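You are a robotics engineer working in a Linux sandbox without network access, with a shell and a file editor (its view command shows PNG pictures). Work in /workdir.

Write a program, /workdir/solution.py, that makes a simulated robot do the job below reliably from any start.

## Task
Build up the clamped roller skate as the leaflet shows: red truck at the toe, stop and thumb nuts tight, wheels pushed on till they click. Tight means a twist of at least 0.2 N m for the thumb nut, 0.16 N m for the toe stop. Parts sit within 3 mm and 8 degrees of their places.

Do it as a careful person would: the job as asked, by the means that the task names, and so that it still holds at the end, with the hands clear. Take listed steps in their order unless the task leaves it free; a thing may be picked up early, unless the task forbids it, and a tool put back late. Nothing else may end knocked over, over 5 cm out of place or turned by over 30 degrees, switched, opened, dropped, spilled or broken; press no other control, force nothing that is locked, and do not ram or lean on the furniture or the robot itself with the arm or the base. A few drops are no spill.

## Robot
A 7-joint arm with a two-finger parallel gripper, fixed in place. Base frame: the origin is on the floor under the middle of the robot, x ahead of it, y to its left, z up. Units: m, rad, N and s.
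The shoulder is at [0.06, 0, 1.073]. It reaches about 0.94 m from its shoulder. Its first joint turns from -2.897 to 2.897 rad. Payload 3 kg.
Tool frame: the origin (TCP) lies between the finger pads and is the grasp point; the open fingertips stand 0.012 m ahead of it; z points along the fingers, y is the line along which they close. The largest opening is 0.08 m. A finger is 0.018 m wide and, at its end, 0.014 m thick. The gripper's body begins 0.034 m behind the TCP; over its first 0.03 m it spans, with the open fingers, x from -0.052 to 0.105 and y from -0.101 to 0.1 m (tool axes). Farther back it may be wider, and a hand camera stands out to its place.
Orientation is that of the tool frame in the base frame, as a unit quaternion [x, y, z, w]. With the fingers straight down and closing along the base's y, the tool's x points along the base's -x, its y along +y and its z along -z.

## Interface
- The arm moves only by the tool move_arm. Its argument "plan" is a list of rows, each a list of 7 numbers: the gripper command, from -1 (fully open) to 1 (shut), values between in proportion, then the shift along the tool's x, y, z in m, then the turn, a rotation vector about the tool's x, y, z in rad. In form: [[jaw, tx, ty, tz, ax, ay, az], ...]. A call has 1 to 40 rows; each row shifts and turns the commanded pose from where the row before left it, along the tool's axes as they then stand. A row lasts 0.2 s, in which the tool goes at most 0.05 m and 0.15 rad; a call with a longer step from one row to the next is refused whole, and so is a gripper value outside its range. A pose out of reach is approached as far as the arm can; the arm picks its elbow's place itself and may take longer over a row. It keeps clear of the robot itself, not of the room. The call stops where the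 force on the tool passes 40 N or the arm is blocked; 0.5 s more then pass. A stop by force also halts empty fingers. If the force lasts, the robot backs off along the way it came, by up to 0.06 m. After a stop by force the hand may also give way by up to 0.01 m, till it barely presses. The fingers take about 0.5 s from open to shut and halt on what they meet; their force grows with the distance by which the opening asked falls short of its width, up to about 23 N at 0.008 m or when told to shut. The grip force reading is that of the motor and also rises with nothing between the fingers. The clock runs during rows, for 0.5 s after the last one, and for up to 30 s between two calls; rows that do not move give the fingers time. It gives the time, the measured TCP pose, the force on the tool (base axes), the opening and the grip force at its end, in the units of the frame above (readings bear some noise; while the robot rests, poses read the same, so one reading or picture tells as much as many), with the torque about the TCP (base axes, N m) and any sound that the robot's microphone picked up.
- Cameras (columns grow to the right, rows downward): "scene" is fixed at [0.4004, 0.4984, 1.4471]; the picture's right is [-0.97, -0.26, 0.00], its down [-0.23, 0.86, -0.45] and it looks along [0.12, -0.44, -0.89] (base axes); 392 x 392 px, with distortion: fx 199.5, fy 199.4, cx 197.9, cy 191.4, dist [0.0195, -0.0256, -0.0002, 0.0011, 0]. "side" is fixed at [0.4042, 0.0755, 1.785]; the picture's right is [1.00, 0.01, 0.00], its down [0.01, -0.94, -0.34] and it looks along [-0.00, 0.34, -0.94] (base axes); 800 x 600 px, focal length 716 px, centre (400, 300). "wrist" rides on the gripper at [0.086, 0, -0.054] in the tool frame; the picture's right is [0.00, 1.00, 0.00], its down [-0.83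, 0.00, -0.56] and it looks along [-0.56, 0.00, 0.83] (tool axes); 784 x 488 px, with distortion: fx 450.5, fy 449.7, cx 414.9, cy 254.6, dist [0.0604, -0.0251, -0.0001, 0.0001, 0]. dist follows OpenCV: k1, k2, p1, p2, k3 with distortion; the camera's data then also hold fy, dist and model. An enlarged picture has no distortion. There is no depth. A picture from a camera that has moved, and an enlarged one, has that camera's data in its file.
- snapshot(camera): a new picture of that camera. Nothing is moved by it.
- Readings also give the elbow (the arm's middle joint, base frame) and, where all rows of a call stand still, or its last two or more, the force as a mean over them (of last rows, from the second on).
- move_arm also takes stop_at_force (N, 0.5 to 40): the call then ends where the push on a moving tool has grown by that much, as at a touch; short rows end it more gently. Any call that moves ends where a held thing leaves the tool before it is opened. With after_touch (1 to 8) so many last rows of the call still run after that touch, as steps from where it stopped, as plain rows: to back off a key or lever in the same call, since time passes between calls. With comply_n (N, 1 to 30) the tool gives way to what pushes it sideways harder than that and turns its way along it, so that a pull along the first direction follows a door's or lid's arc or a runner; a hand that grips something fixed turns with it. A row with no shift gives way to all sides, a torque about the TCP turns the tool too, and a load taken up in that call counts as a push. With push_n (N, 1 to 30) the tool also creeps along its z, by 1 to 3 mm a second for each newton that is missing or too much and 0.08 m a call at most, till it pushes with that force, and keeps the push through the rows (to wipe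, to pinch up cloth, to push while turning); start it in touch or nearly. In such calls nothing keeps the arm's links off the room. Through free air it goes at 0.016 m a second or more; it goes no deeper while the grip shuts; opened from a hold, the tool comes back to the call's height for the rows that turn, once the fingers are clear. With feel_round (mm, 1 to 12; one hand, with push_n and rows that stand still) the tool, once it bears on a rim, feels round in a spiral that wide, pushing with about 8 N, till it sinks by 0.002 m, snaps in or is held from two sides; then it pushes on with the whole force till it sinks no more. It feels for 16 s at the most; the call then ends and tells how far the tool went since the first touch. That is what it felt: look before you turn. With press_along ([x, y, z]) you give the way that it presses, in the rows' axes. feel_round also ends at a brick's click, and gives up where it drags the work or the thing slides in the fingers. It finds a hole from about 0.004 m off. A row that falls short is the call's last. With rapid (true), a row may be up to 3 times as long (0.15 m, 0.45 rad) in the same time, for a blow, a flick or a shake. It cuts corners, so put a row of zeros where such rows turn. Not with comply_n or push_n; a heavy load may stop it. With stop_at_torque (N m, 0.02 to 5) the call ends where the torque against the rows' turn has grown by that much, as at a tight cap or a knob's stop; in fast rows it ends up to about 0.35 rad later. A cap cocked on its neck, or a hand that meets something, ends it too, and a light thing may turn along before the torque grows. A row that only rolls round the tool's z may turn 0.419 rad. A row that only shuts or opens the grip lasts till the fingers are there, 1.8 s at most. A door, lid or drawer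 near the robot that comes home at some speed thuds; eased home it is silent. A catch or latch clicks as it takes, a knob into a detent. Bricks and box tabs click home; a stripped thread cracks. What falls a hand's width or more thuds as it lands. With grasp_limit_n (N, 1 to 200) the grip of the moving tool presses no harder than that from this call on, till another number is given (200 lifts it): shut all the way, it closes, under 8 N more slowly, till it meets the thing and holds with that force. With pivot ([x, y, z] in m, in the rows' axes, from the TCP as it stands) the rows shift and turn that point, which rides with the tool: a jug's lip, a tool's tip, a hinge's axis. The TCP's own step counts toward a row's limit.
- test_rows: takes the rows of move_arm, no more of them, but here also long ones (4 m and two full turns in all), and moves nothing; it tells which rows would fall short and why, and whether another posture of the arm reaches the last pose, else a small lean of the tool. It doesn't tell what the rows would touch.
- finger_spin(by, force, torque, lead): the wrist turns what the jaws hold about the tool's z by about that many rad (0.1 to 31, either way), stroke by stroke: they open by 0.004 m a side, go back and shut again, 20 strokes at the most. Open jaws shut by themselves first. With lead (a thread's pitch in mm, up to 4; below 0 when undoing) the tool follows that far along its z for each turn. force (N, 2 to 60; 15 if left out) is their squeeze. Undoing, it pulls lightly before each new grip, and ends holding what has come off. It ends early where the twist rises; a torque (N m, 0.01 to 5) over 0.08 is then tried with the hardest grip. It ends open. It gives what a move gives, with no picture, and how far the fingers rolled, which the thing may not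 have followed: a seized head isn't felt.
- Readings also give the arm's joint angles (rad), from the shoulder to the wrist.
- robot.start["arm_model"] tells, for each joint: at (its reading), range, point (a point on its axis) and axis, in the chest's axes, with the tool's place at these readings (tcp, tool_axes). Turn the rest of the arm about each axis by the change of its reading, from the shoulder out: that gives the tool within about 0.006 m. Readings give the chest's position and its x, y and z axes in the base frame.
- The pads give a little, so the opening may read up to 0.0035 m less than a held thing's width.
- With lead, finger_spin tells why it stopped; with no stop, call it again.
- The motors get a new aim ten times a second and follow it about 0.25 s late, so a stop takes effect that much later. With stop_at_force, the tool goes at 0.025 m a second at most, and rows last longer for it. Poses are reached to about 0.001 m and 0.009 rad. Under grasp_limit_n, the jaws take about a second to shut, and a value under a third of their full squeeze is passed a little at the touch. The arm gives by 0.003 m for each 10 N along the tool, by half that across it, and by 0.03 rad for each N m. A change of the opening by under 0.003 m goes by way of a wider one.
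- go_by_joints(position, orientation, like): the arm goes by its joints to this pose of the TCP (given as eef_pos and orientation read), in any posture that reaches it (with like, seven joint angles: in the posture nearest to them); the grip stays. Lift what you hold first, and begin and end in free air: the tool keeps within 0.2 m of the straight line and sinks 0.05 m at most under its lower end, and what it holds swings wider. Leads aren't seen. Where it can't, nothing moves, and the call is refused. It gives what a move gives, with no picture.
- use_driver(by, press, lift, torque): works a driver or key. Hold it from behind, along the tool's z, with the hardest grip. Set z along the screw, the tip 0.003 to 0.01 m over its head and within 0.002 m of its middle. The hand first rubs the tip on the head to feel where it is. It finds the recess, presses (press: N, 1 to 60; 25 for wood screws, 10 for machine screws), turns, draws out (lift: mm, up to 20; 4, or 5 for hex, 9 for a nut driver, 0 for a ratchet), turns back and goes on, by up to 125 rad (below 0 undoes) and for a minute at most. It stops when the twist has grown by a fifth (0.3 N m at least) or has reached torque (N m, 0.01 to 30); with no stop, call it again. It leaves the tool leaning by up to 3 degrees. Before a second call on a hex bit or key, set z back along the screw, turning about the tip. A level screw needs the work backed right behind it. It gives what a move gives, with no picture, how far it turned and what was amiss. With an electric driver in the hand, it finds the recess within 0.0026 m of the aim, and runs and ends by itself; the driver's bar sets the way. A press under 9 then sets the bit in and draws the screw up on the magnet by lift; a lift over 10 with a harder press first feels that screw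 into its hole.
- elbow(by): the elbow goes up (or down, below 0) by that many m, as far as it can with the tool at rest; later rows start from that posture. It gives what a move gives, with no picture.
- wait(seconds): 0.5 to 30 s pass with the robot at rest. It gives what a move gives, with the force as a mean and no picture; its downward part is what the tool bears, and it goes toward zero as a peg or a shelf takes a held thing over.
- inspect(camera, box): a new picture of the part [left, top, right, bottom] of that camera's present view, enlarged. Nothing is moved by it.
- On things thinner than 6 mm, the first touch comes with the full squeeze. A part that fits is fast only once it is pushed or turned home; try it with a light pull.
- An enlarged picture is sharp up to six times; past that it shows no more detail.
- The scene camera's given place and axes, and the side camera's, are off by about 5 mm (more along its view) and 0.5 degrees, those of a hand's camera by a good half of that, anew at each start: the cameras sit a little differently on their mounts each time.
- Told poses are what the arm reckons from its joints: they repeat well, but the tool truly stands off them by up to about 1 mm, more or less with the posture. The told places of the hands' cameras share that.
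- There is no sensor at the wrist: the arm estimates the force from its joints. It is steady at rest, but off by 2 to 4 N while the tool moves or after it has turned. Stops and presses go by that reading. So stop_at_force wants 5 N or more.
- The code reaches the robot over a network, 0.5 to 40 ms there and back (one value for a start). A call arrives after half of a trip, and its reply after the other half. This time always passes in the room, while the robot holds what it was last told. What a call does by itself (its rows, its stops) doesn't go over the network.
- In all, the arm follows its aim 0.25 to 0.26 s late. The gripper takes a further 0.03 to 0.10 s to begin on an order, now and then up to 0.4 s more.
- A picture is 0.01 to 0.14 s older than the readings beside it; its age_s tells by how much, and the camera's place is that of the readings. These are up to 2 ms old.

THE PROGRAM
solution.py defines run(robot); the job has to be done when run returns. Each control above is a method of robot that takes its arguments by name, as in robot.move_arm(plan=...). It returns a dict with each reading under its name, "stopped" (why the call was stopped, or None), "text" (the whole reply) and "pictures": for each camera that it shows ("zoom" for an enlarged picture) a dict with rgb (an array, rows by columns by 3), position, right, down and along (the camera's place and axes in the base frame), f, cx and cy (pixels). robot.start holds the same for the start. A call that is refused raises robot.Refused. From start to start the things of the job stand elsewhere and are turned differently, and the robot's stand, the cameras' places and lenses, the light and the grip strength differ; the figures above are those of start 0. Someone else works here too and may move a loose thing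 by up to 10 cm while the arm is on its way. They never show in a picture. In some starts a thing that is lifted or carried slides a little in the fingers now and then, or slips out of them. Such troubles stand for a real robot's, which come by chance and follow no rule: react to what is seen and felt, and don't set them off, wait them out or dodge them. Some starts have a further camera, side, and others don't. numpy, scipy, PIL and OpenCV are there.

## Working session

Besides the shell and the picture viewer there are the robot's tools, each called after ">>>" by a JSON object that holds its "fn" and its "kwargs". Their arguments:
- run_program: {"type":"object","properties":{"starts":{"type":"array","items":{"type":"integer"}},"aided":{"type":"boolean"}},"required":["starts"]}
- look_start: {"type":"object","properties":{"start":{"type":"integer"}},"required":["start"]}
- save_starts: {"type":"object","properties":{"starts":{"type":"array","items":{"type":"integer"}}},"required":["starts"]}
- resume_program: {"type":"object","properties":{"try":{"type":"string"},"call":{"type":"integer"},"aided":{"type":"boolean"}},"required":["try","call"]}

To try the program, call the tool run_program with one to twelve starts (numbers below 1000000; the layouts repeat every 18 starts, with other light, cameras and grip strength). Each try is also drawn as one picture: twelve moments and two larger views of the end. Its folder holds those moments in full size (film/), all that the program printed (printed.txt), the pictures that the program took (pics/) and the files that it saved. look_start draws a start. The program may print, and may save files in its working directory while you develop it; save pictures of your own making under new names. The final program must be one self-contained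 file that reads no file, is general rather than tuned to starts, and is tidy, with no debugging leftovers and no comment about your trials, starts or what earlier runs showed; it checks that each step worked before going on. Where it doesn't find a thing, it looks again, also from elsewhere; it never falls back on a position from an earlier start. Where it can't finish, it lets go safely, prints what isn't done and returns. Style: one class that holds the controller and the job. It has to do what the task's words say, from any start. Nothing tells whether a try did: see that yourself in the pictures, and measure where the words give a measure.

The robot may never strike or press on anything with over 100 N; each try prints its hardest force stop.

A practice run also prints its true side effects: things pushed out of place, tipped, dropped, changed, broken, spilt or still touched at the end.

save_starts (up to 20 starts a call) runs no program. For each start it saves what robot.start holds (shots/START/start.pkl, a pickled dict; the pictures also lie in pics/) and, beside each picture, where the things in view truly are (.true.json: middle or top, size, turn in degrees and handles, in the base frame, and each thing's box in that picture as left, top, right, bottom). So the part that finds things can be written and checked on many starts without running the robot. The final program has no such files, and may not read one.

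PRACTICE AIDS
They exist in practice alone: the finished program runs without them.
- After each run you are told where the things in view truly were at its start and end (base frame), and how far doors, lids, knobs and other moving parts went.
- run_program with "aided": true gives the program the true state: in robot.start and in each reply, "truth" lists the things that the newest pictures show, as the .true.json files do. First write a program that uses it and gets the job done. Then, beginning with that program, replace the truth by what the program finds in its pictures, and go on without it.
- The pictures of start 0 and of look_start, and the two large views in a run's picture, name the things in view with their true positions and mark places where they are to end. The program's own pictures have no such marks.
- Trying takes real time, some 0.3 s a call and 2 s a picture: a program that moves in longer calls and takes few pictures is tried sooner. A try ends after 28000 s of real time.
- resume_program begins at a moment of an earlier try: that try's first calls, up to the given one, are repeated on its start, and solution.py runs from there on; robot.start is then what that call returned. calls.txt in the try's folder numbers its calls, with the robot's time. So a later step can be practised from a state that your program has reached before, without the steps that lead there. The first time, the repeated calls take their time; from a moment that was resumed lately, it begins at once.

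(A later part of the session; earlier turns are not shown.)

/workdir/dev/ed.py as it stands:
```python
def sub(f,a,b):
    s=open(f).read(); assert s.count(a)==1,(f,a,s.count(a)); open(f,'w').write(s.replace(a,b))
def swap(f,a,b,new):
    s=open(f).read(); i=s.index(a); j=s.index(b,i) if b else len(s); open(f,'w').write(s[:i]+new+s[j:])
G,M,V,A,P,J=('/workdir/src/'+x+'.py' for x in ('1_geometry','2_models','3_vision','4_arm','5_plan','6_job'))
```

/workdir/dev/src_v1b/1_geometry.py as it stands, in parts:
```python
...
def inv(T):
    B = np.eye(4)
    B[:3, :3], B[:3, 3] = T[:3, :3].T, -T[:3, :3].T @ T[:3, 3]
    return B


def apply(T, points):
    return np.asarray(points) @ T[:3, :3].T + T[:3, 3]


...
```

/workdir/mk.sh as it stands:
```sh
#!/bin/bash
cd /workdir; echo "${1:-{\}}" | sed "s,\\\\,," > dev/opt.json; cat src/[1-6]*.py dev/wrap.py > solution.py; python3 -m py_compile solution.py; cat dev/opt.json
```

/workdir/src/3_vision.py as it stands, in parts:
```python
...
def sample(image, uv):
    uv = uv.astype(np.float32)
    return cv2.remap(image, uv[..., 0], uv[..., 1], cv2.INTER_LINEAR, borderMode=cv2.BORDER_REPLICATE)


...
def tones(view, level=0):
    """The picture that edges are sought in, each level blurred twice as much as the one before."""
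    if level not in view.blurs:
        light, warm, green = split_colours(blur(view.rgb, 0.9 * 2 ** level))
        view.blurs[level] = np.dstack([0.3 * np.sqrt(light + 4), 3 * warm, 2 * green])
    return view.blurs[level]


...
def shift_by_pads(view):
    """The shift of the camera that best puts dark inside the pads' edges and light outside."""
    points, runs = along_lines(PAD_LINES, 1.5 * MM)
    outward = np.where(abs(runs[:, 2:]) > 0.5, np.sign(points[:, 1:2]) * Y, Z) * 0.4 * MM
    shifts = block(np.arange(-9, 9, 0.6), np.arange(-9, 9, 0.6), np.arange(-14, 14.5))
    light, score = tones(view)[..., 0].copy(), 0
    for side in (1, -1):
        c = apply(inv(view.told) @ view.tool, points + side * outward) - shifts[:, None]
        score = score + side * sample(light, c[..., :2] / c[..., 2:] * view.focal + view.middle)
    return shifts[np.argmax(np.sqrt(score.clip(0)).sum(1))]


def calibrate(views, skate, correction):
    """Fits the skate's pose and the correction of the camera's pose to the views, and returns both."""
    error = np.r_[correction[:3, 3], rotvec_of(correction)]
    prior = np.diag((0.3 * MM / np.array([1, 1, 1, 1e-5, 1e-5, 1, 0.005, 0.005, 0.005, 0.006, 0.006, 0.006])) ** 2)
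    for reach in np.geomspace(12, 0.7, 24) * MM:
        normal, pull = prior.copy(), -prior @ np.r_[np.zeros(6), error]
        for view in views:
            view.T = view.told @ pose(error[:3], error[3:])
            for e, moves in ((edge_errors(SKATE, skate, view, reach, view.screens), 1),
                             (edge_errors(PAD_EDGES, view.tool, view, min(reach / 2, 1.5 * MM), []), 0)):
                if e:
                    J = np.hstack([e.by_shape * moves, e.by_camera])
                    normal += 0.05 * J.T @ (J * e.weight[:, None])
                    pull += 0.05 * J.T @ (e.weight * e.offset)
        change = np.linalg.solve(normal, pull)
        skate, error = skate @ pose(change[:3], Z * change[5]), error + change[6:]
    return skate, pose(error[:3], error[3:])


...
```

```bash
cd /workdir/dev; cat > e71.py <<'E'
from ed import *
swap(V,"    light, score = tones(view)[..., 0].copy(), 0","\n\ndef calibrate",'''    light, contrast = tones(view)[..., 0].copy(), 1
    for side in (1, -1):
        c = apply(inv(view.told) @ view.tool, points + side * outward) - shifts[:, None]
        contrast = contrast * sample(light, c[..., :2] / c[..., 2:] * view.focal + view.middle) ** side
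    return shifts[np.argmax(np.sqrt((contrast - 1).clip(0)).sum(1))]
''')
E
python3 e71.py; cd ..; sed -n '/^def shift_by_pads/,/^def mask_of/p' src/3_vision.py; grep -h "slipped\|left the tool" runs/02[3-9]*/printed.txt runs/03[0-2]*/printed.txt | cut -c1-110 | sort | uniq -c; ls -d runs/02[3-9]* runs/03[0-2]* | wc -l
```

```text
def shift_by_pads(view):
    """The shift of the camera that best puts dark inside the pads' edges and light outside."""
    points, runs = along_lines(PAD_LINES, 1.5 * MM)
    outward = np.where(abs(runs[:, 2:]) > 0.5, np.sign(points[:, 1:2]) * Y, Z) * 0.4 * MM
    shifts = block(np.arange(-9, 9, 0.6), np.arange(-9, 9, 0.6), np.arange(-14, 14.5))
    light, contrast = tones(view)[..., 0].copy(), 1
    for side in (1, -1):
        c = apply(inv(view.told) @ view.tool, points + side * outward) - shifts[:, None]
        contrast = contrast * sample(light, c[..., :2] / c[..., 2:] * view.focal + view.middle) ** side
    return shifts[np.argmax(np.sqrt((contrast - 1).clip(0)).sum(1))]


def calibrate(views, skate, correction):
    """Fits the skate's pose and the correction of the camera's pose to the views, and returns both."""
    error = np.r_[correction[:3, 3], rotvec_of(correction)]
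    prior = np.diag((0.3 * MM / np.array([1, 1, 1, 1e-5, 1e-5, 1, 0.005, 0.005, 0.005, 0.006, 0.006, 0.006])) ** 2)
    for reach in np.geomspace(12, 0.7, 24) * MM:
        normal, pull = prior.copy(), -prior @ np.r_[np.zeros(6), error]
        for view in views:
            view.T = view.told @ pose(error[:3], error[3:])
            for e, moves in ((edge_errors(SKATE, skate, view, reach, view.screens), 1),
                             (edge_errors(PAD_EDGES, view.tool, view, min(reach / 2, 1.5 * MM), []), 0)):
                if e:
                    J = np.hstack([e.by_shape * moves, e.by_camera])
                    normal += 0.05 * J.T @ (J * e.weight[:, None])
                    pull += 0.05 * J.T @ (e.weight * e.offset)
        change = np.linalg.solve(normal, pull)
        skate, error = skate @ pose(change[:3], Z * change[5]), error + change[6:]
    return skate, pose(error[:3], error[3:])


# ------------------------------------------------------------------------------ finding loose parts

def mask_of(kind, view, gains, screens, level):
      1 blue cushion at the heel: the held thing left the tool; the commanded pose is now the measured one
      1 blue cushion at the toe: stopped in row 12: the held thing left the tool; the commanded pose is now the measur
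      1 blue cushion at the toe: the held thing left the tool; the commanded pose is now the measured one
      1 looking round: stopped in row 13: the held thing left the tool; the commanded pose is now the measured one
      2 silver truck at the heel: stopped in row 8: the held thing left the tool; the commanded pose is now the measur
      1 thumb nut at the toe: stopped in row 10: the held thing left the tool; the commanded pose is now the measured 
      1 thumb nut at the toe: stopped in row 11: the held thing left the tool; the commanded pose is now the measured 
      1 toe stop: stopped in row 12: the held thing left the tool; the commanded pose is now the measured one
      1 toe stop: the held thing left the tool; the commanded pose is now the measured one
      1 washer at the toe: stopped in row 12: the held thing left the tool; the commanded pose is now the measured one
      2 washer at the toe: the held thing left the tool; the commanded pose is now the measured one
      1 yellow cushion at the heel: stopped in row 12: the held thing left the tool; the commanded pose is now the mea
      1 yellow cushion at the heel: the held thing left the tool; the commanded pose is now the measured one
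47
```

```bash
cd /workdir; grep -n -A70 "DROP.*red truck" runs/033_start9015/log.txt | cut -c1-190 | tail -75
```

```text
94:  DROP high red truck from [72, -92, 164]
95-!! #335 test drop
96-== 5 red truck at the toe call 335 t=758 cpu=187
97-  039 check TRUCK s0.17 c0.01 d[ 0.3 -0.2  4. ] r[ 0.  -0.6 -0.3]
98-  survey 12+5 in 15 calls; low: 
99-  040 locate TRUCK s0.58 c0.80 d[-0.3  2.   1.9] r1
100-!! #358 no grip on the red truck was found
101-== 5 red truck at the toe call 358 t=803 cpu=211
102-  041 check TRUCK s0.16 c0.00 d[-0.1 -0.3 34. ] r[ 1.7 -0.   0.7]
103-  survey 12+5 in 27 calls; low: red [140, -230, -106]0.40
104-  042 locate TRUCK s0.52 c0.81 d[-0.   0.5  0.5] r1
105-!! #393 no grip on the red truck was found
106-== 5 red truck at the toe call 393 t=903 cpu=260
107-  043 check TRUCK s0.16 c0.00 d[ 0.3 -0.5 33.8] r[ 0.9 -0.6  0.7]
108-  survey 12+5 in 27 calls; low: red [140, -230, -106]0.39
109-  044 locate TRUCK s0.57 c0.79 d[-0.3  0.7  0.3] r0
110-!! #428 no grip on the red truck was found
111-== 5 red truck at the toe call 428 t=1001 cpu=309
112-  045 check TRUCK s0.17 c0.00 d[ 0.1 -0.5 27.5] r[ 0.2 -1.2 -0.2]
113-  survey 12+5 in 29 calls; low: red [140, -231, -106]0.40
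114-  046 locate TRUCK s0.59 c0.80 d[0.1 0.3 0.2] r1
115-!! #465 no grip on the red truck was found
116-== 5 red truck at the toe call 465 t=1103 cpu=355
117-  047 check TRUCK s0.17 c0.00 d[ 0.1 -0.1 34.3] r[0.  0.5 0.1]
118-  survey 12+5 in 29 calls; low: red [140, -230, -106]0.40
119-  048 locate TRUCK s0.56 c0.79 d[-0.2  0.5  0.2] r1
120-!! #502 no grip on the red truck was found
121-== 5 red truck at the toe call 502 t=1199 cpu=398
122-  049 check TRUCK s0.17 c0.01 d[ 0.3 -0.2  7.5] r[-1.2 -0.7 -0.4]
123-  survey 12+5 in 29 calls; low: red [140, -230, -106]0.41
124-  050 locate TRUCK s0.56 c0.80 d[-0.4  0.6  0. ] r1
125-!! #539 no grip on the red truck was found
126-== 5 red truck at the toe call 539 t=1300 cpu=447
127-  051 check TRUCK s0.17 c0.00 d[-0.3 -0.4 35.7] r[ 0.7 -1.4 -0. ]
128-  survey 12+5 in 29 calls; low: red [140, -230, -106]0.40
129-  052 locate TRUCK s0.51 c0.80 d[-0.2  0.6  0.6] r1
130-!! #576 no grip on the red truck was found
131-end call 576 t=1397 cpu=494
```

```bash
cd /workdir; cat src/5_plan.py src/4_arm.py
```

```text
# -------------------------------------------------------------------------------- grips and routes

# How far the pieces of the wrist, the hand and its two fingers must keep from things, and had better keep.
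NEEDED = np.array([1.5] * 9 + [0, 0.7] * 2) * MM
WANTED = np.array([10] * 9 + [4, 6] * 2) * MM
TRAVEL = 140 * MM
HOVER = 11 * MM * Z
BACK_OFF = pose(-Z * 15 * MM)


def make_solid(corners):
    """Convex pieces, given by their corners, in the form that clearances takes."""
    planes = [np.unique(ConvexHull(points).equations.round(5), axis=0) for points in corners]
    return Record(planes=np.float32(np.vstack(planes)), faces=np.cumsum([0] + [len(p) for p in planes[:-1]]),
                  corners=np.vstack(corners), pieces=np.cumsum([0] + [len(c) for c in corners[:-1]]))


def solid_of(shape):
    return make_solid([piece.corners for piece in shape.pieces])


@lru_cache(None)
def hand_solid(narrow, wide):
    """The room that the hand takes while its fingers go between two openings, in whole mm."""
    finger = [np.vstack([piece.corners + Y * gap / 2 * MM for gap in (narrow, wide)]) for piece in FINGER.pieces]
    return make_solid([piece.corners for piece in HAND.pieces] + finger + [corners * [1, -1, 1] for corners in finger])


def hand_between(narrow, wide):
    return hand_solid(round(narrow / MM), round(wide / MM))


def make_room(things, floor=-1.0, travel=0.0, places=()):
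    """The skins of the things from the lowest point up, with the heights of the bench and of travel.
    Away from the places where the hand works, they are thinned out."""
    points = np.vstack([apply(T, shape.skin) for shape, T in things]).astype(np.float32)
    keep = np.random.default_rng(0).random(len(points)) < (0.2 if len(places) else 1)
    for place in places:
        keep |= length(points - np.float32(place)) < 0.14
    points = points[keep & (points[:, 2] > floor + MM)]
    return Record(points=points[np.argsort(points[:, 2])].T.copy(), floor=floor, travel=travel)


def clearances(room, T, solid):
    """How far each piece of the solid, standing at T, is from the room's things, up to 10 mm."""
    low = np.minimum.reduceat(solid.corners @ T[2, :3] + T[2, 3], solid.pieces)
    points = room.points[:, np.searchsorted(room.points[2], np.float32(low.min() - 10 * MM)):]
    points = np.float32(T[:3, :3].T) @ (points - np.float32(T[:3, 3:]))
    near = (points > np.float32(solid.corners.min(0)[:, None] - 0.01)) & (points < np.float32(solid.corners.max(0)[:, None] + 0.01))
    outside = solid.planes[:, :3] @ points[:, near[0] & near[1] & near[2]] + solid.planes[:, 3:]
    gaps = [part.max(0).min(initial=10 * MM) for part in np.split(outside, solid.faces[1:])]
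    return np.minimum(gaps, low - room.floor)


def arm_gaps(arm, room, T, hand, wrist=make_solid(WRIST)):
    """The clearances of the wrist and of the hand with the tool at T."""
    return np.r_[clearances(room, wrist_pose(arm, T), wrist), clearances(room, T, hand)]


def crowding(gaps):
    """What it costs to have the hand that near to things."""
    return (1 - gaps.clip(0) / WANTED).clip(0) ** 3 @ (WANTED / (4 * MM)) + ((NEEDED - gaps).clip(0) / MM).max()


def between(A, B, step):
    n = int(length(B[:3, 3] - A[:3, 3]) / step) + 1
    return [pose((B[:3, 3] - A[:3, 3]) * k / n) @ A for k in range(1, n + 1)]


def raised(room, T, shape=None, held=None):
    """The pose T, lifted till the hand and the held shape are at the height of travel."""
    low = apply(T, hand_between(0, 0.08).corners)[:, 2].min()
    if shape is not None:
        low = min(low, apply(T @ held, shape.corners)[:, 2].min())
    return pose(Z * max(0, room.travel - low)) @ T


def reachable(arm, room, route):
    """Whether the arm reaches all poses of the route in one posture, with its forearm clear."""
    q = None
    for T in route[::-1]:
        q = posture_for(arm, T, q)
        if q is None:
            return False
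        elbow, wrist = forward(arm, q)[2][3:5]
        centre = wrist + (elbow - wrist) / 4
        if (length(room.points[:, np.searchsorted(room.points[2], centre[2] - 0.07):].T - centre) < 0.07).any():
            return False
    return True


def cheapest(options, *stages, bound=np.inf):
    """About the cheapest of the options that passes all stages, or None. An option is a record with
    its least cost. A stage is a function that works out more of the option and gives its new cost,
    paired with how many options it may be spent on."""
    heap = sorted((option.cost, k, 0, option) for k, option in enumerate(options) if option.cost < bound)
    left = [count for _, count in stages]
    while heap:
        _, k, stage, option = heapq.heappop(heap)
        if stage == len(stages):
            return option
        if all(left[stage:]):
            left[stage] -= 1
            option.cost = stages[stage][0](option)
            if option.cost < bound:
                heapq.heappush(heap, (0.8 * option.cost - 0.15 * (stage + 1), k, stage + 1, option))
    return None


def lean_cost(lean):
    return (lean / (45 * DEG)) ** 2


def awkwardness(arm, T, before):
    """What it costs to lean the hand as in T, to reach that far, and to turn there from the pose before."""
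    return lean_cost(math.acos(min(1, max(-1, -T[2, 2])))) + 0.08 * (1 - T[:3, 0] @ before[:3, 0]) + stretch_cost(arm, T)


PAD = pose(Z * 3.25 * MM)
# The parts of a truck that the fingers must keep off in each of the grips on it.
NECK = [block((21.8, 32.7), (-15, 15), (0, 14))]
BESIDE_RING, BESIDE_HANGER, BESIDE_PIVOT = (make_room([(make_shape(pieces), np.eye(4))]) for pieces in (
    HANGER + PIVOT, RING + PIVOT + NECK + [lathe([(7, 0), (7, 35)], n=12)], RING + NECK + [hanger([(10, -30), (10, 30)])]))


def grip_across(kind, spin, pitch, lift, side):
    """A grip across a part's axis (degrees and mm). held is the part's pose in the tool's frame."""
    held = PAD @ turned(Y * (pitch + 180) * DEG) @ pose([side * MM, 0, -kind.band.mean() - lift * MM], Z * spin * DEG)
    line = held[:3, 3] - PAD[:3, 3] + np.linspace(*kind.band, 49)[:, None] * held[:3, 2]
    size, margin = kind.band[1] - kind.band[0], 8.75 * MM - np.maximum(abs(line[:, 0]), abs(line[:, 2]))
    share = ramp(margin, 0, MM).mean() * size / min(size, 14 * MM)
    cost = 2 * max(0, 1 - share) ** 2 + 40 * max(0, 0.33 - share) + (abs(lift) + 5 * abs(side)) / 50
    return Record(held=held, width=kind.width, beside=BESIDE_RING if kind.shape is TRUCK else None,
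                  cost=cost + min(abs(pitch), 30) / 100 + 2.5 * (kind.shape is TRUCK))


def grip_on_ends(kind, side, spin, x, z):
    """A grip on the two ends of a round part (degrees and mm)."""
    width = np.ptp(kind.shape.corners[:, 2])
    held = PAD @ pose(np.array([x, 0, z]) * MM, X * side * DEG) @ pose(-Z * width / 2, Z * spin * DEG)
    return Record(held=held, width=width, beside=None, cost=1.5 + (math.hypot(x, z) / 6) ** 4)


def grip_on_hanger(kind, end, pitch, depth, along, roll):
    """A grip on a truck's hanger (degrees and mm)."""
    held = (pose(Z * depth * MM, Y * pitch * DEG) @ turned(X * (roll + 180) * DEG) @ turned(Z * end * DEG)
            @ pose(np.array([-27, -along, -18]) * MM))
    width = np.interp(abs(along) - 8, (0, 20, 40, 40.1), (16.3, 15.6, 12.3, 8)) * MM
    cost = abs(along) / 15 - 1 + abs(pitch) / 40 + ((depth - 4) / 4) ** 4 + max(0, abs(pitch) - 25, abs(along) - 54)
    return Record(held=held, width=width, beside=BESIDE_HANGER, cost=cost - 0.1 * np.sign(apply(held, kind.shape.centre)[0]))


def grip_on_pivot(kind, spin, pitch, x, z):
    """A grip on the block over a truck's stem (degrees and mm)."""
    held = turned(Y * pitch * DEG) @ turned(Z * spin * DEG) @ pose(np.array([-x, 0, -z]) * MM)
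    share = ramp(abs(apply(held, block(range(32, 45, 2), [0], range(8)))).max(1), 8.75 * MM, 7.75 * MM).mean()
    return Record(held=PAD @ held, width=17.5 * MM, beside=BESIDE_PIVOT, cost=2 + 8 * (1 - share) ** 2 + 40 * max(0, 0.5 - share))


def first_grips(kind, seat):
    """Grips to start a search from: a function, its arguments, and the steps in which they may change."""
    truck = kind.shape is TRUCK
    grips = [(grip_across, values, (0 if truck else 8, 8, 2, 2))
             for values in product(range(0, 360, 180 if truck else 15), range(-180, 180, 15), (0, 6), [0])]
    if truck:
        grips += [(grip_on_hanger, values, (0, 8, 1, 4, 6))
                  for values in product((90, -90), (-20, 0, 20), [5], (-28, -18, 18, 28), range(-180, 180, 12))]
        grips += [(grip_on_pivot, values, (0, 6, 2, 2)) for values in product((0, 180), range(-180, 180, 10), [43], [0])]
    elif seat.host is None:
        grips += [(grip_on_ends, values, (0, 6, 2, 2)) for values in product((90, -90), range(0, 360, 10), [0], [4])]
    return grips


def least_lean(shape, seat, grip):
    """The least cost of the hand's lean, and of its dip below a part that is laid down, when it has that grip."""
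    up, axis = grip.held[:3, :3] @ seat.poses[0][2, :3], grip.held[:3, 2]
    if shape is not TRUCK:
        up = axis * (up @ axis) + unit(axis * axis[2] - Z + X * 1e-6) * length(seat.poses[0][2, :2])
    if seat.host:
        return lean_cost(angle(up, -Z))
    dip = (apply(grip.held, shape.corners) @ up).min() - (hand_between(0, 0.03).corners @ up).min()
    return lean_cost(angle(up, -Z)) + max(0, (dip / MM + 2) / 3 if shape is TRUCK else (dip - seat.drop) / MM + 5)


def way_up(gaps_at, T, top):
    """The corners of a roomy way from T up to the height top, or None. gaps_at gives a pose's clearances."""
    least, cell = np.minimum(gaps_at(T) - 0.5 * MM, 3 * MM), 4 * MM
    heap, seen = [(0, 0, [(0, 0, 0)])], set()
    while heap and len(seen) < 500:
        _, spent, cells = heapq.heappop(heap)
        x, y, z = cells[-1]
        if (x, y, z) in seen:
            continue
        seen.add((x, y, z))
        gaps = gaps_at(pose((x * cell, y * cell, z * cell)) @ T)
        if (gaps < least).any():
            continue
        if T[2, 3] + z * cell > top:
            bends = np.r_[True, np.diff(cells, 2, axis=0).any(1), True]
            return [pose(corner * cell) @ T for corner in np.array(cells)[bends]]
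        spent += (1 - gaps / (7 * MM)).clip(0).max() ** 2
        for i, j, k in [(0, 0, 2)] * int(gaps.min() > 6 * MM) + list(product((-1, 0, 1), repeat=3)):
            cost = spent + 0.1 * math.hypot(i, j, k) + 2 * (z < 2 and (i, j) != (0, 0))
            heapq.heappush(heap, (cost - 0.6 * (z + k), cost, cells + [(x + i, y + j, z + k)]))
    return None


def plan_move(arm, room, part, seat, before, shunned, bound, grips=None):
    """A grip on the part with the routes that pick it up and set it on the seat, or None. The fingers
    pass the part with some play, and in closing they may slide it along the bench to their middle."""
    shape = part.kind.shape
    load, itself = solid_of(shape), make_room([(shape, part.T)])

    def sketch(make, values, steps):
        grip, (play, slide) = make(part.kind, *values[:-2]), values[-2:]
        T, lean = part.T @ inv(grip.held) @ pose(Y * slide * MM), least_lean(shape, seat, grip)
        gap = grip.width + 2 * (play + abs(slide)) * MM
        cost = (grip.cost + awkwardness(arm, T, before) + lean + abs(slide) * (0.1 + abs(T[2, 1]))
                + 3 * (1 - min(play, 7) / 7) ** 2 + 9 * max(0, 2 - play, play - 8, gap / MM - 80)
                + sum(2 * max(0, 1 - np.linalg.norm((T - other) * [1, 1, 1, 30])) for other in shunned))
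        return Record(make=make, values=values, steps=steps, grip=grip, T=T, lean=lean, cost=cost, gap=gap, part=part, seat=seat)

    def gauge(move):
        hand = hand_between(move.grip.width, move.gap)
        move.gaps, move.top = arm_gaps(arm, room, move.T, hand), raised(room, move.T, shape, move.grip.held)
        if move.grip.beside:
            move.gaps[2:] = np.minimum(move.gaps[2:], clearances(move.grip.beside, inv(move.grip.held), hand) + MM)
        move.cost += stretch_cost(arm, move.top)
        move.total = move.cost + crowding(move.gaps) + 2 * ((NEEDED - move.gaps).clip(0) / MM).max()
        return move.cost + 0.4 * crowding(move.gaps)

    def in_reach(move):
        poses = [move.T, move.top] + [seat.poses[0] @ inv(move.grip.held)] * (len(seat.poses) == 1)
        return move.cost if all(posture_for(arm, T) is not None for T in poses) else np.inf

    def improve(move):
        better, dice = [move], np.random.default_rng(0)
        for k in range(40 if move.total < 1.5 else 200):
            change = dice.normal(0, 1, len(move.steps)) * (dice.random(len(move.steps)) < 0.4) * 0.99 ** k
            other = sketch(move.make, better[-1].values + change * move.steps, move.steps)
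            if other.cost < better[-1].total and change.any() and gauge(other) and other.total < better[-1].total:
                better.append(other)
        for best in better[::-1]:
            if (best.gaps > NEEDED - 0.2 * MM).all() and reachable(arm, room, [best.top, best.T]):
                vars(move).update(vars(best))
                return best.total
        return np.inf

    def find_put(move):
        move.put = plan_set(arm, room, shape, move.grip, seat, move.T, bound - move.cost + move.lean)
        return move.cost + move.put.cost - move.lean if move.put else np.inf

    def find_route(move):
        def gaps_at(T):
            return np.r_[arm_gaps(arm, room, T, hand_between(move.grip.width, move.gap)),
                         clearances(itself, T, hand_between(move.gap, move.gap)).min() + 3 * MM,
                         clearances(room, T @ move.grip.held, load).min() + 2 * MM]
        way = way_up(gaps_at, pose(part.lead) @ move.T, move.top[2, 3])
        if not way or not reachable(arm, room, [way[-1], move.T]):
            return np.inf
        move.route = [move.T] * int(part.lead.any()) + way
        return move.cost

    options = [sketch(make, np.array([*values, 7.0, 0]), np.array([*steps, 2, 7 * (shape is not TRUCK)]))
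               for make, values, steps in grips or first_grips(part.kind, seat)]
    return cheapest([move for move in options if move.T[2, 2] < -0.45], (gauge, 800), (in_reach, 200), (improve, 30),
                    (find_put, 30), (find_route, 10), bound=bound)


def plan_set(arm, room, shape, grip, seat, before, bound=np.inf):
    """The route by which the hand brings the held part from the height of travel to the seat."""
    hand, load = hand_between(grip.width, grip.width + 9 * MM), solid_of(shape)

    def find_drop(put):
        if seat.host is None and clearances(room, pose(Z * 10 * MM) @ put.goal, load).min() < 9 * MM:
            return np.inf
        while put.drop <= seat.drop:
            gaps = arm_gaps(arm, room, pose(seat.off * put.drop) @ put.T, hand)
            if (gaps > NEEDED + MM).all():
                return put.cost + crowding(gaps) / 5 + 30 * put.drop
            put.drop += (NEEDED + 2 * MM - gaps).max()
        return np.inf

    def find_route(put):
        start, end = (pose(seat.off * way) @ put.T for way in (seat.entry + 7 * MM, put.drop))
        put.route = [raised(room, start, shape, grip.held), start, end]
        way = between(end, start, 10 * MM) + between(start, put.route[0], 15 * MM) + [end @ BACK_OFF] * (seat.host is None)
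        free = reachable(arm, room, put.route) and all((arm_gaps(arm, room, T, hand) > NEEDED + MM).all() for T in way)
        return put.cost if free else np.inf

    level = grip.held[1] + grip.held[0] * grip.held[1, 2]
    square = turned(Z * math.atan2(-level[0], level[1]) * (shape is not TRUCK))
    poses = [T for T in np.array(seat.poses) @ inv(grip.held @ square) if T[2, 2] < (0.05 if seat.host else -0.3)]
    return cheapest([Record(cost=awkwardness(arm, T, before), T=T, goal=T @ grip.held, drop=0.0) for T in poses],
                    (find_drop, 200), (find_route, 24), bound=bound)


def plan_hook(arm, room, kind, end, side, hole, way):
    """A grip near one end of a truck's hanger, with the truck's pose in which its stem is in the hole.
    The stem can be brought there just above the way, and draw the hole along it."""
    load, hand, dice = solid_of(TRUCK), hand_between(13 * MM, 16 * MM), np.random.default_rng(0)

    def judge(values, bound=np.inf):
        pitch, along, roll, spin, *tilt = values
        numbers = end, pitch, 5, side * min(along, 37), roll
        goal = pose(hole, np.array([*tilt, 0]) * DEG) @ turned(Z * spin * DEG) @ pose(-STEM_TIP)
        grip = grip_on_hanger(kind, *numbers)
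        back = inv(grip.held)
        cost = abs(roll) / 100 + max(0, abs(pitch) - 25, 18 - along, along - 37, math.hypot(*tilt) - 13)
        cost += awkwardness(arm, goal @ back, goal @ back)
        for shift in (0 * way, HOVER, 0.25 * way + HOVER, 0.6 * way, way):
            if cost < bound:
                cost += crowding(arm_gaps(arm, room, pose(shift) @ goal @ back, hand))
                cost += max(0, 4 - clearances(room, pose(shift + Z * 3 * MM) @ goal, load).min() / MM)
        return Record(values=values, grip=grip, grips=[(grip_on_hanger, numbers, [0] * 5)], goal=goal, cost=cost,
                      seat=Record(poses=[pose(way + HOVER) @ goal], off=Z, entry=0, drop=0, host=None))

    hooks = [judge(values, 60) for values in dice.uniform((-25, 33, -50, 0, -9, -9), (25, 37, 50, 360, 9, 9), (500, 6))]
    for keep, size in zip((24, 12, 6, 3, 2), np.geomspace(1, 0.15, 5)):
        hooks = sorted(hooks, key=lambda hook: hook.cost)[:keep]
        for k in list(range(keep)) * 50:
            change = dice.normal(0, size, 6) * (dice.random(6) < 0.5) * (10, 3, 12, 12, 7, 7)
            hooks[k] = min(hooks[k], judge(hooks[k].values + change, hooks[k].cost), key=lambda hook: hook.cost)
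    return min(hooks, key=lambda hook: hook.cost)


def spins(T, count=24):
    return [T @ turned(Z * 2 * np.pi * k / count) for k in range(count)]


def make_seat(T, entry, host, drop=0.0, free=True):
    """A place for a part at T on the host, which it enters along -z over the length entry. It may
    fall the last drop of that way, and is free to be turned round its axis."""
    return Record(poses=spins(T) if free else [T], off=T[:3, 2], entry=entry, drop=drop, host=host)


def resting_seats(arm, room, part, places, next_grips):
    """Seats on which a part can be let go at one of the level places, those that leave it most upright first.
    Where it can, an upright truck leaves room for one of the next grips, and one on its back for righting it."""
    def roomy(T):
        gaps = arm_gaps(arm, room, T, hand_between(0.015, 0.03))
        return (gaps > NEEDED + MM).all() and reachable(arm, room, [raised(room, T), T])

    def seat(tilt, grips=()):
        A = turned(Y * tilt * DEG)
        A = pose(-apply(A, shape.centre) * [1, 1, 0] - Z * apply(A, shape.corners)[:, 2].min()) @ A
        poses = [T @ spun for place in places for T in spins(pose(place + Z * MM), 12) for spun in spins(A, 1 + (shape is not TRUCK))]
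        poses = [T for T in poses if any(roomy(T @ inv(grip.held)) for grip in grips)] or poses
        return Record(poses=poses, off=Z, entry=10 * MM, drop=(6 if shape is TRUCK else 8) * MM, host=None)

    shape = part.kind.shape
    if shape is TRUCK:
        righting = [grip_on_pivot(part.kind, spin, pitch, 43, -1) for spin, pitch in ((180, -80), (0, 63))]
        return [seat(-22, next_grips), seat(-52), seat(12), seat(-154, righting), seat(170)]
    tilts = [0, 25, 45] * (shape is not STOP) + [90, 108, 180]
    return [seat(tilt) for tilt in tilts if tilt == tilts[0] or tilt < angle(part.T[:3, 2], Z) / DEG + 20]


def aimed(mount, point, yaw, slant, far):
    """The tool pose in which the camera sees the point from that far, with the hand slanted."""
    T = hand_down((0, 0, 0), yaw) @ turned(-Y * slant)
    return pose(point - apply(T @ mount, unit([0, -0.12, 1]) * far)) @ T


def plan_view(arm, room, mount, screens, points, before, earlier):
    """A tool pose at the height of travel that shows the points from another side than the earlier eyes."""
    centre, options = points.mean(0), []
    for yaw, slant in product(np.arange(0, 360, 20) * DEG, np.array([-20, 0, 12, 24]) * DEG):
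        T = aimed(mount, centre, yaw, slant, 0.17)
        ray = (T @ mount)[:3, 3] - centre
        T = pose(ray / ray[2] * (raised(room, T) - T)[2, 3]) @ T
        alike = sum(max(0, 1 - angle(ray, eye - centre) / (55 * DEG)) ** 2 for eye in earlier)
        options.append(Record(cost=2 * awkwardness(arm, T, before) + 10 * alike + 0.5 * (slant < 0), T=T, eye=(T @ mount)[:3, 3]))
    return cheapest(
        options, (lambda view: view.cost + 12 * np.any([hides(*s, points, view.eye) for s in screens], 0).mean(), 100),
        (lambda view: np.inf if posture_for(arm, view.T) is None else view.cost, 100))
# ---------------------------------------------------------------------------------------- the arm

def make_arm(start):
    """The arm's model, with the wrist's place in the tool's frame and its greatest distance from the shoulder."""
    model = start['arm_model']
    chest = frame(start['chest position'], start['chest axes'][2], start['chest axes'][0])
    tool, points = frame(model['tcp'], model['tool_axes'][2], model['tool_axes'][0]), np.array(model['point'])
    return Record(chest=chest, tool=tool, points=points, axes=np.array(model['axis']), at=np.array(model['at']),
                  limits=np.array(model['range']), shoulder=apply(chest, points[0]), wrist=apply(inv(tool), points[4]),
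                  span=length(points[[0, 4]] - points[3]).sum())


def forward(arm, q):
    """The tool's pose, its Jacobian and the joints' places at the joint angles q."""
    T, axes, places = arm.chest, [], []
    for axis, point, change in zip(arm.axes, arm.points, q - arm.at):
        axes.append(T[:3, :3] @ axis)
        places.append(apply(T, point))
        link = turned(axis * change)
        link[:3, 3] = point - link[:3, :3] @ point
        T = T @ link
    T, axes, places = T @ arm.tool, np.array(axes), np.array(places)
    return T, np.vstack([cross(axes, T[:3, 3] - places).T, axes.T]), places


def wrist_pose(arm, T):
    """About where the wrist is when the tool is at T and the elbow is high."""
    x, y, _ = (arm.shoulder + 0.3 * Z - T[:3, 3]) @ T[:3, :3]
    return T @ pose(Z * arm.wrist[2], Z * math.atan2(y, x)) @ pose(X * math.hypot(*arm.wrist[:2]))


def stretch_cost(arm, T):
    """What it costs to reach out as far, or to fold up as tightly, as T needs."""
    far = length(wrist_pose(arm, T)[:3, 3] - arm.shoulder)
    return max(0, 1.25 - (arm.span - far) / (16 * MM)) ** 6 + max(0, (0.31 - far) / (30 * MM)) ** 2


def posture_for(arm, T, seed=None):
    """Joint angles with the elbow high and off the limits that put the tool at T, or None."""
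    low, high = arm.limits.T + [[0.06], [-0.06]]
    high[1], low[3] = 1.45, 0.62
    q = seed
    if seed is None:
        toward = T[:3, 3] - 0.2 * T[:3, 2] - arm.shoulder
        swing, middle = np.arctan2(toward[1], toward[0]), arm.limits[6].mean()
        roll = swing - np.arctan2(T[0, 1] + T[1, 0], T[0, 0] - T[1, 1]) + np.pi
        q = np.array([swing, 0.3, 0, 1.9, 0, 1, (roll - middle + np.pi) % (2 * np.pi) - np.pi + middle])
    q, free = np.clip(q, low, high), np.array([1, 1, 0.05, 1, 1, 1, 1])
    for _ in range(30):
        now, J, _ = forward(arm, q)
        miss = np.r_[T[:3, 3] - now[:3, 3], rotvec_of(T @ inv(now))]
        if abs(miss).max() < 1e-3:
            return q if abs(q[2]) < 1.1 else None
        weight = free
        for _ in range(2):
            step = weight * (J.T @ np.linalg.solve((J * weight) @ J.T + 1e-4 * np.eye(6), miss))
            weight = free * ~(((q <= low) & (step < 0)) | ((q >= high) & (step > 0)))
        q = np.clip(q + step / max(1, abs(step).max() / 0.4), low, high)
    return None
```

```bash
cd /workdir; ./mk.sh '{}'; cat dev/opt.json; python3 -c "import ast;ast.parse(open('solution.py').read())"
```

```text
{}
{}
```

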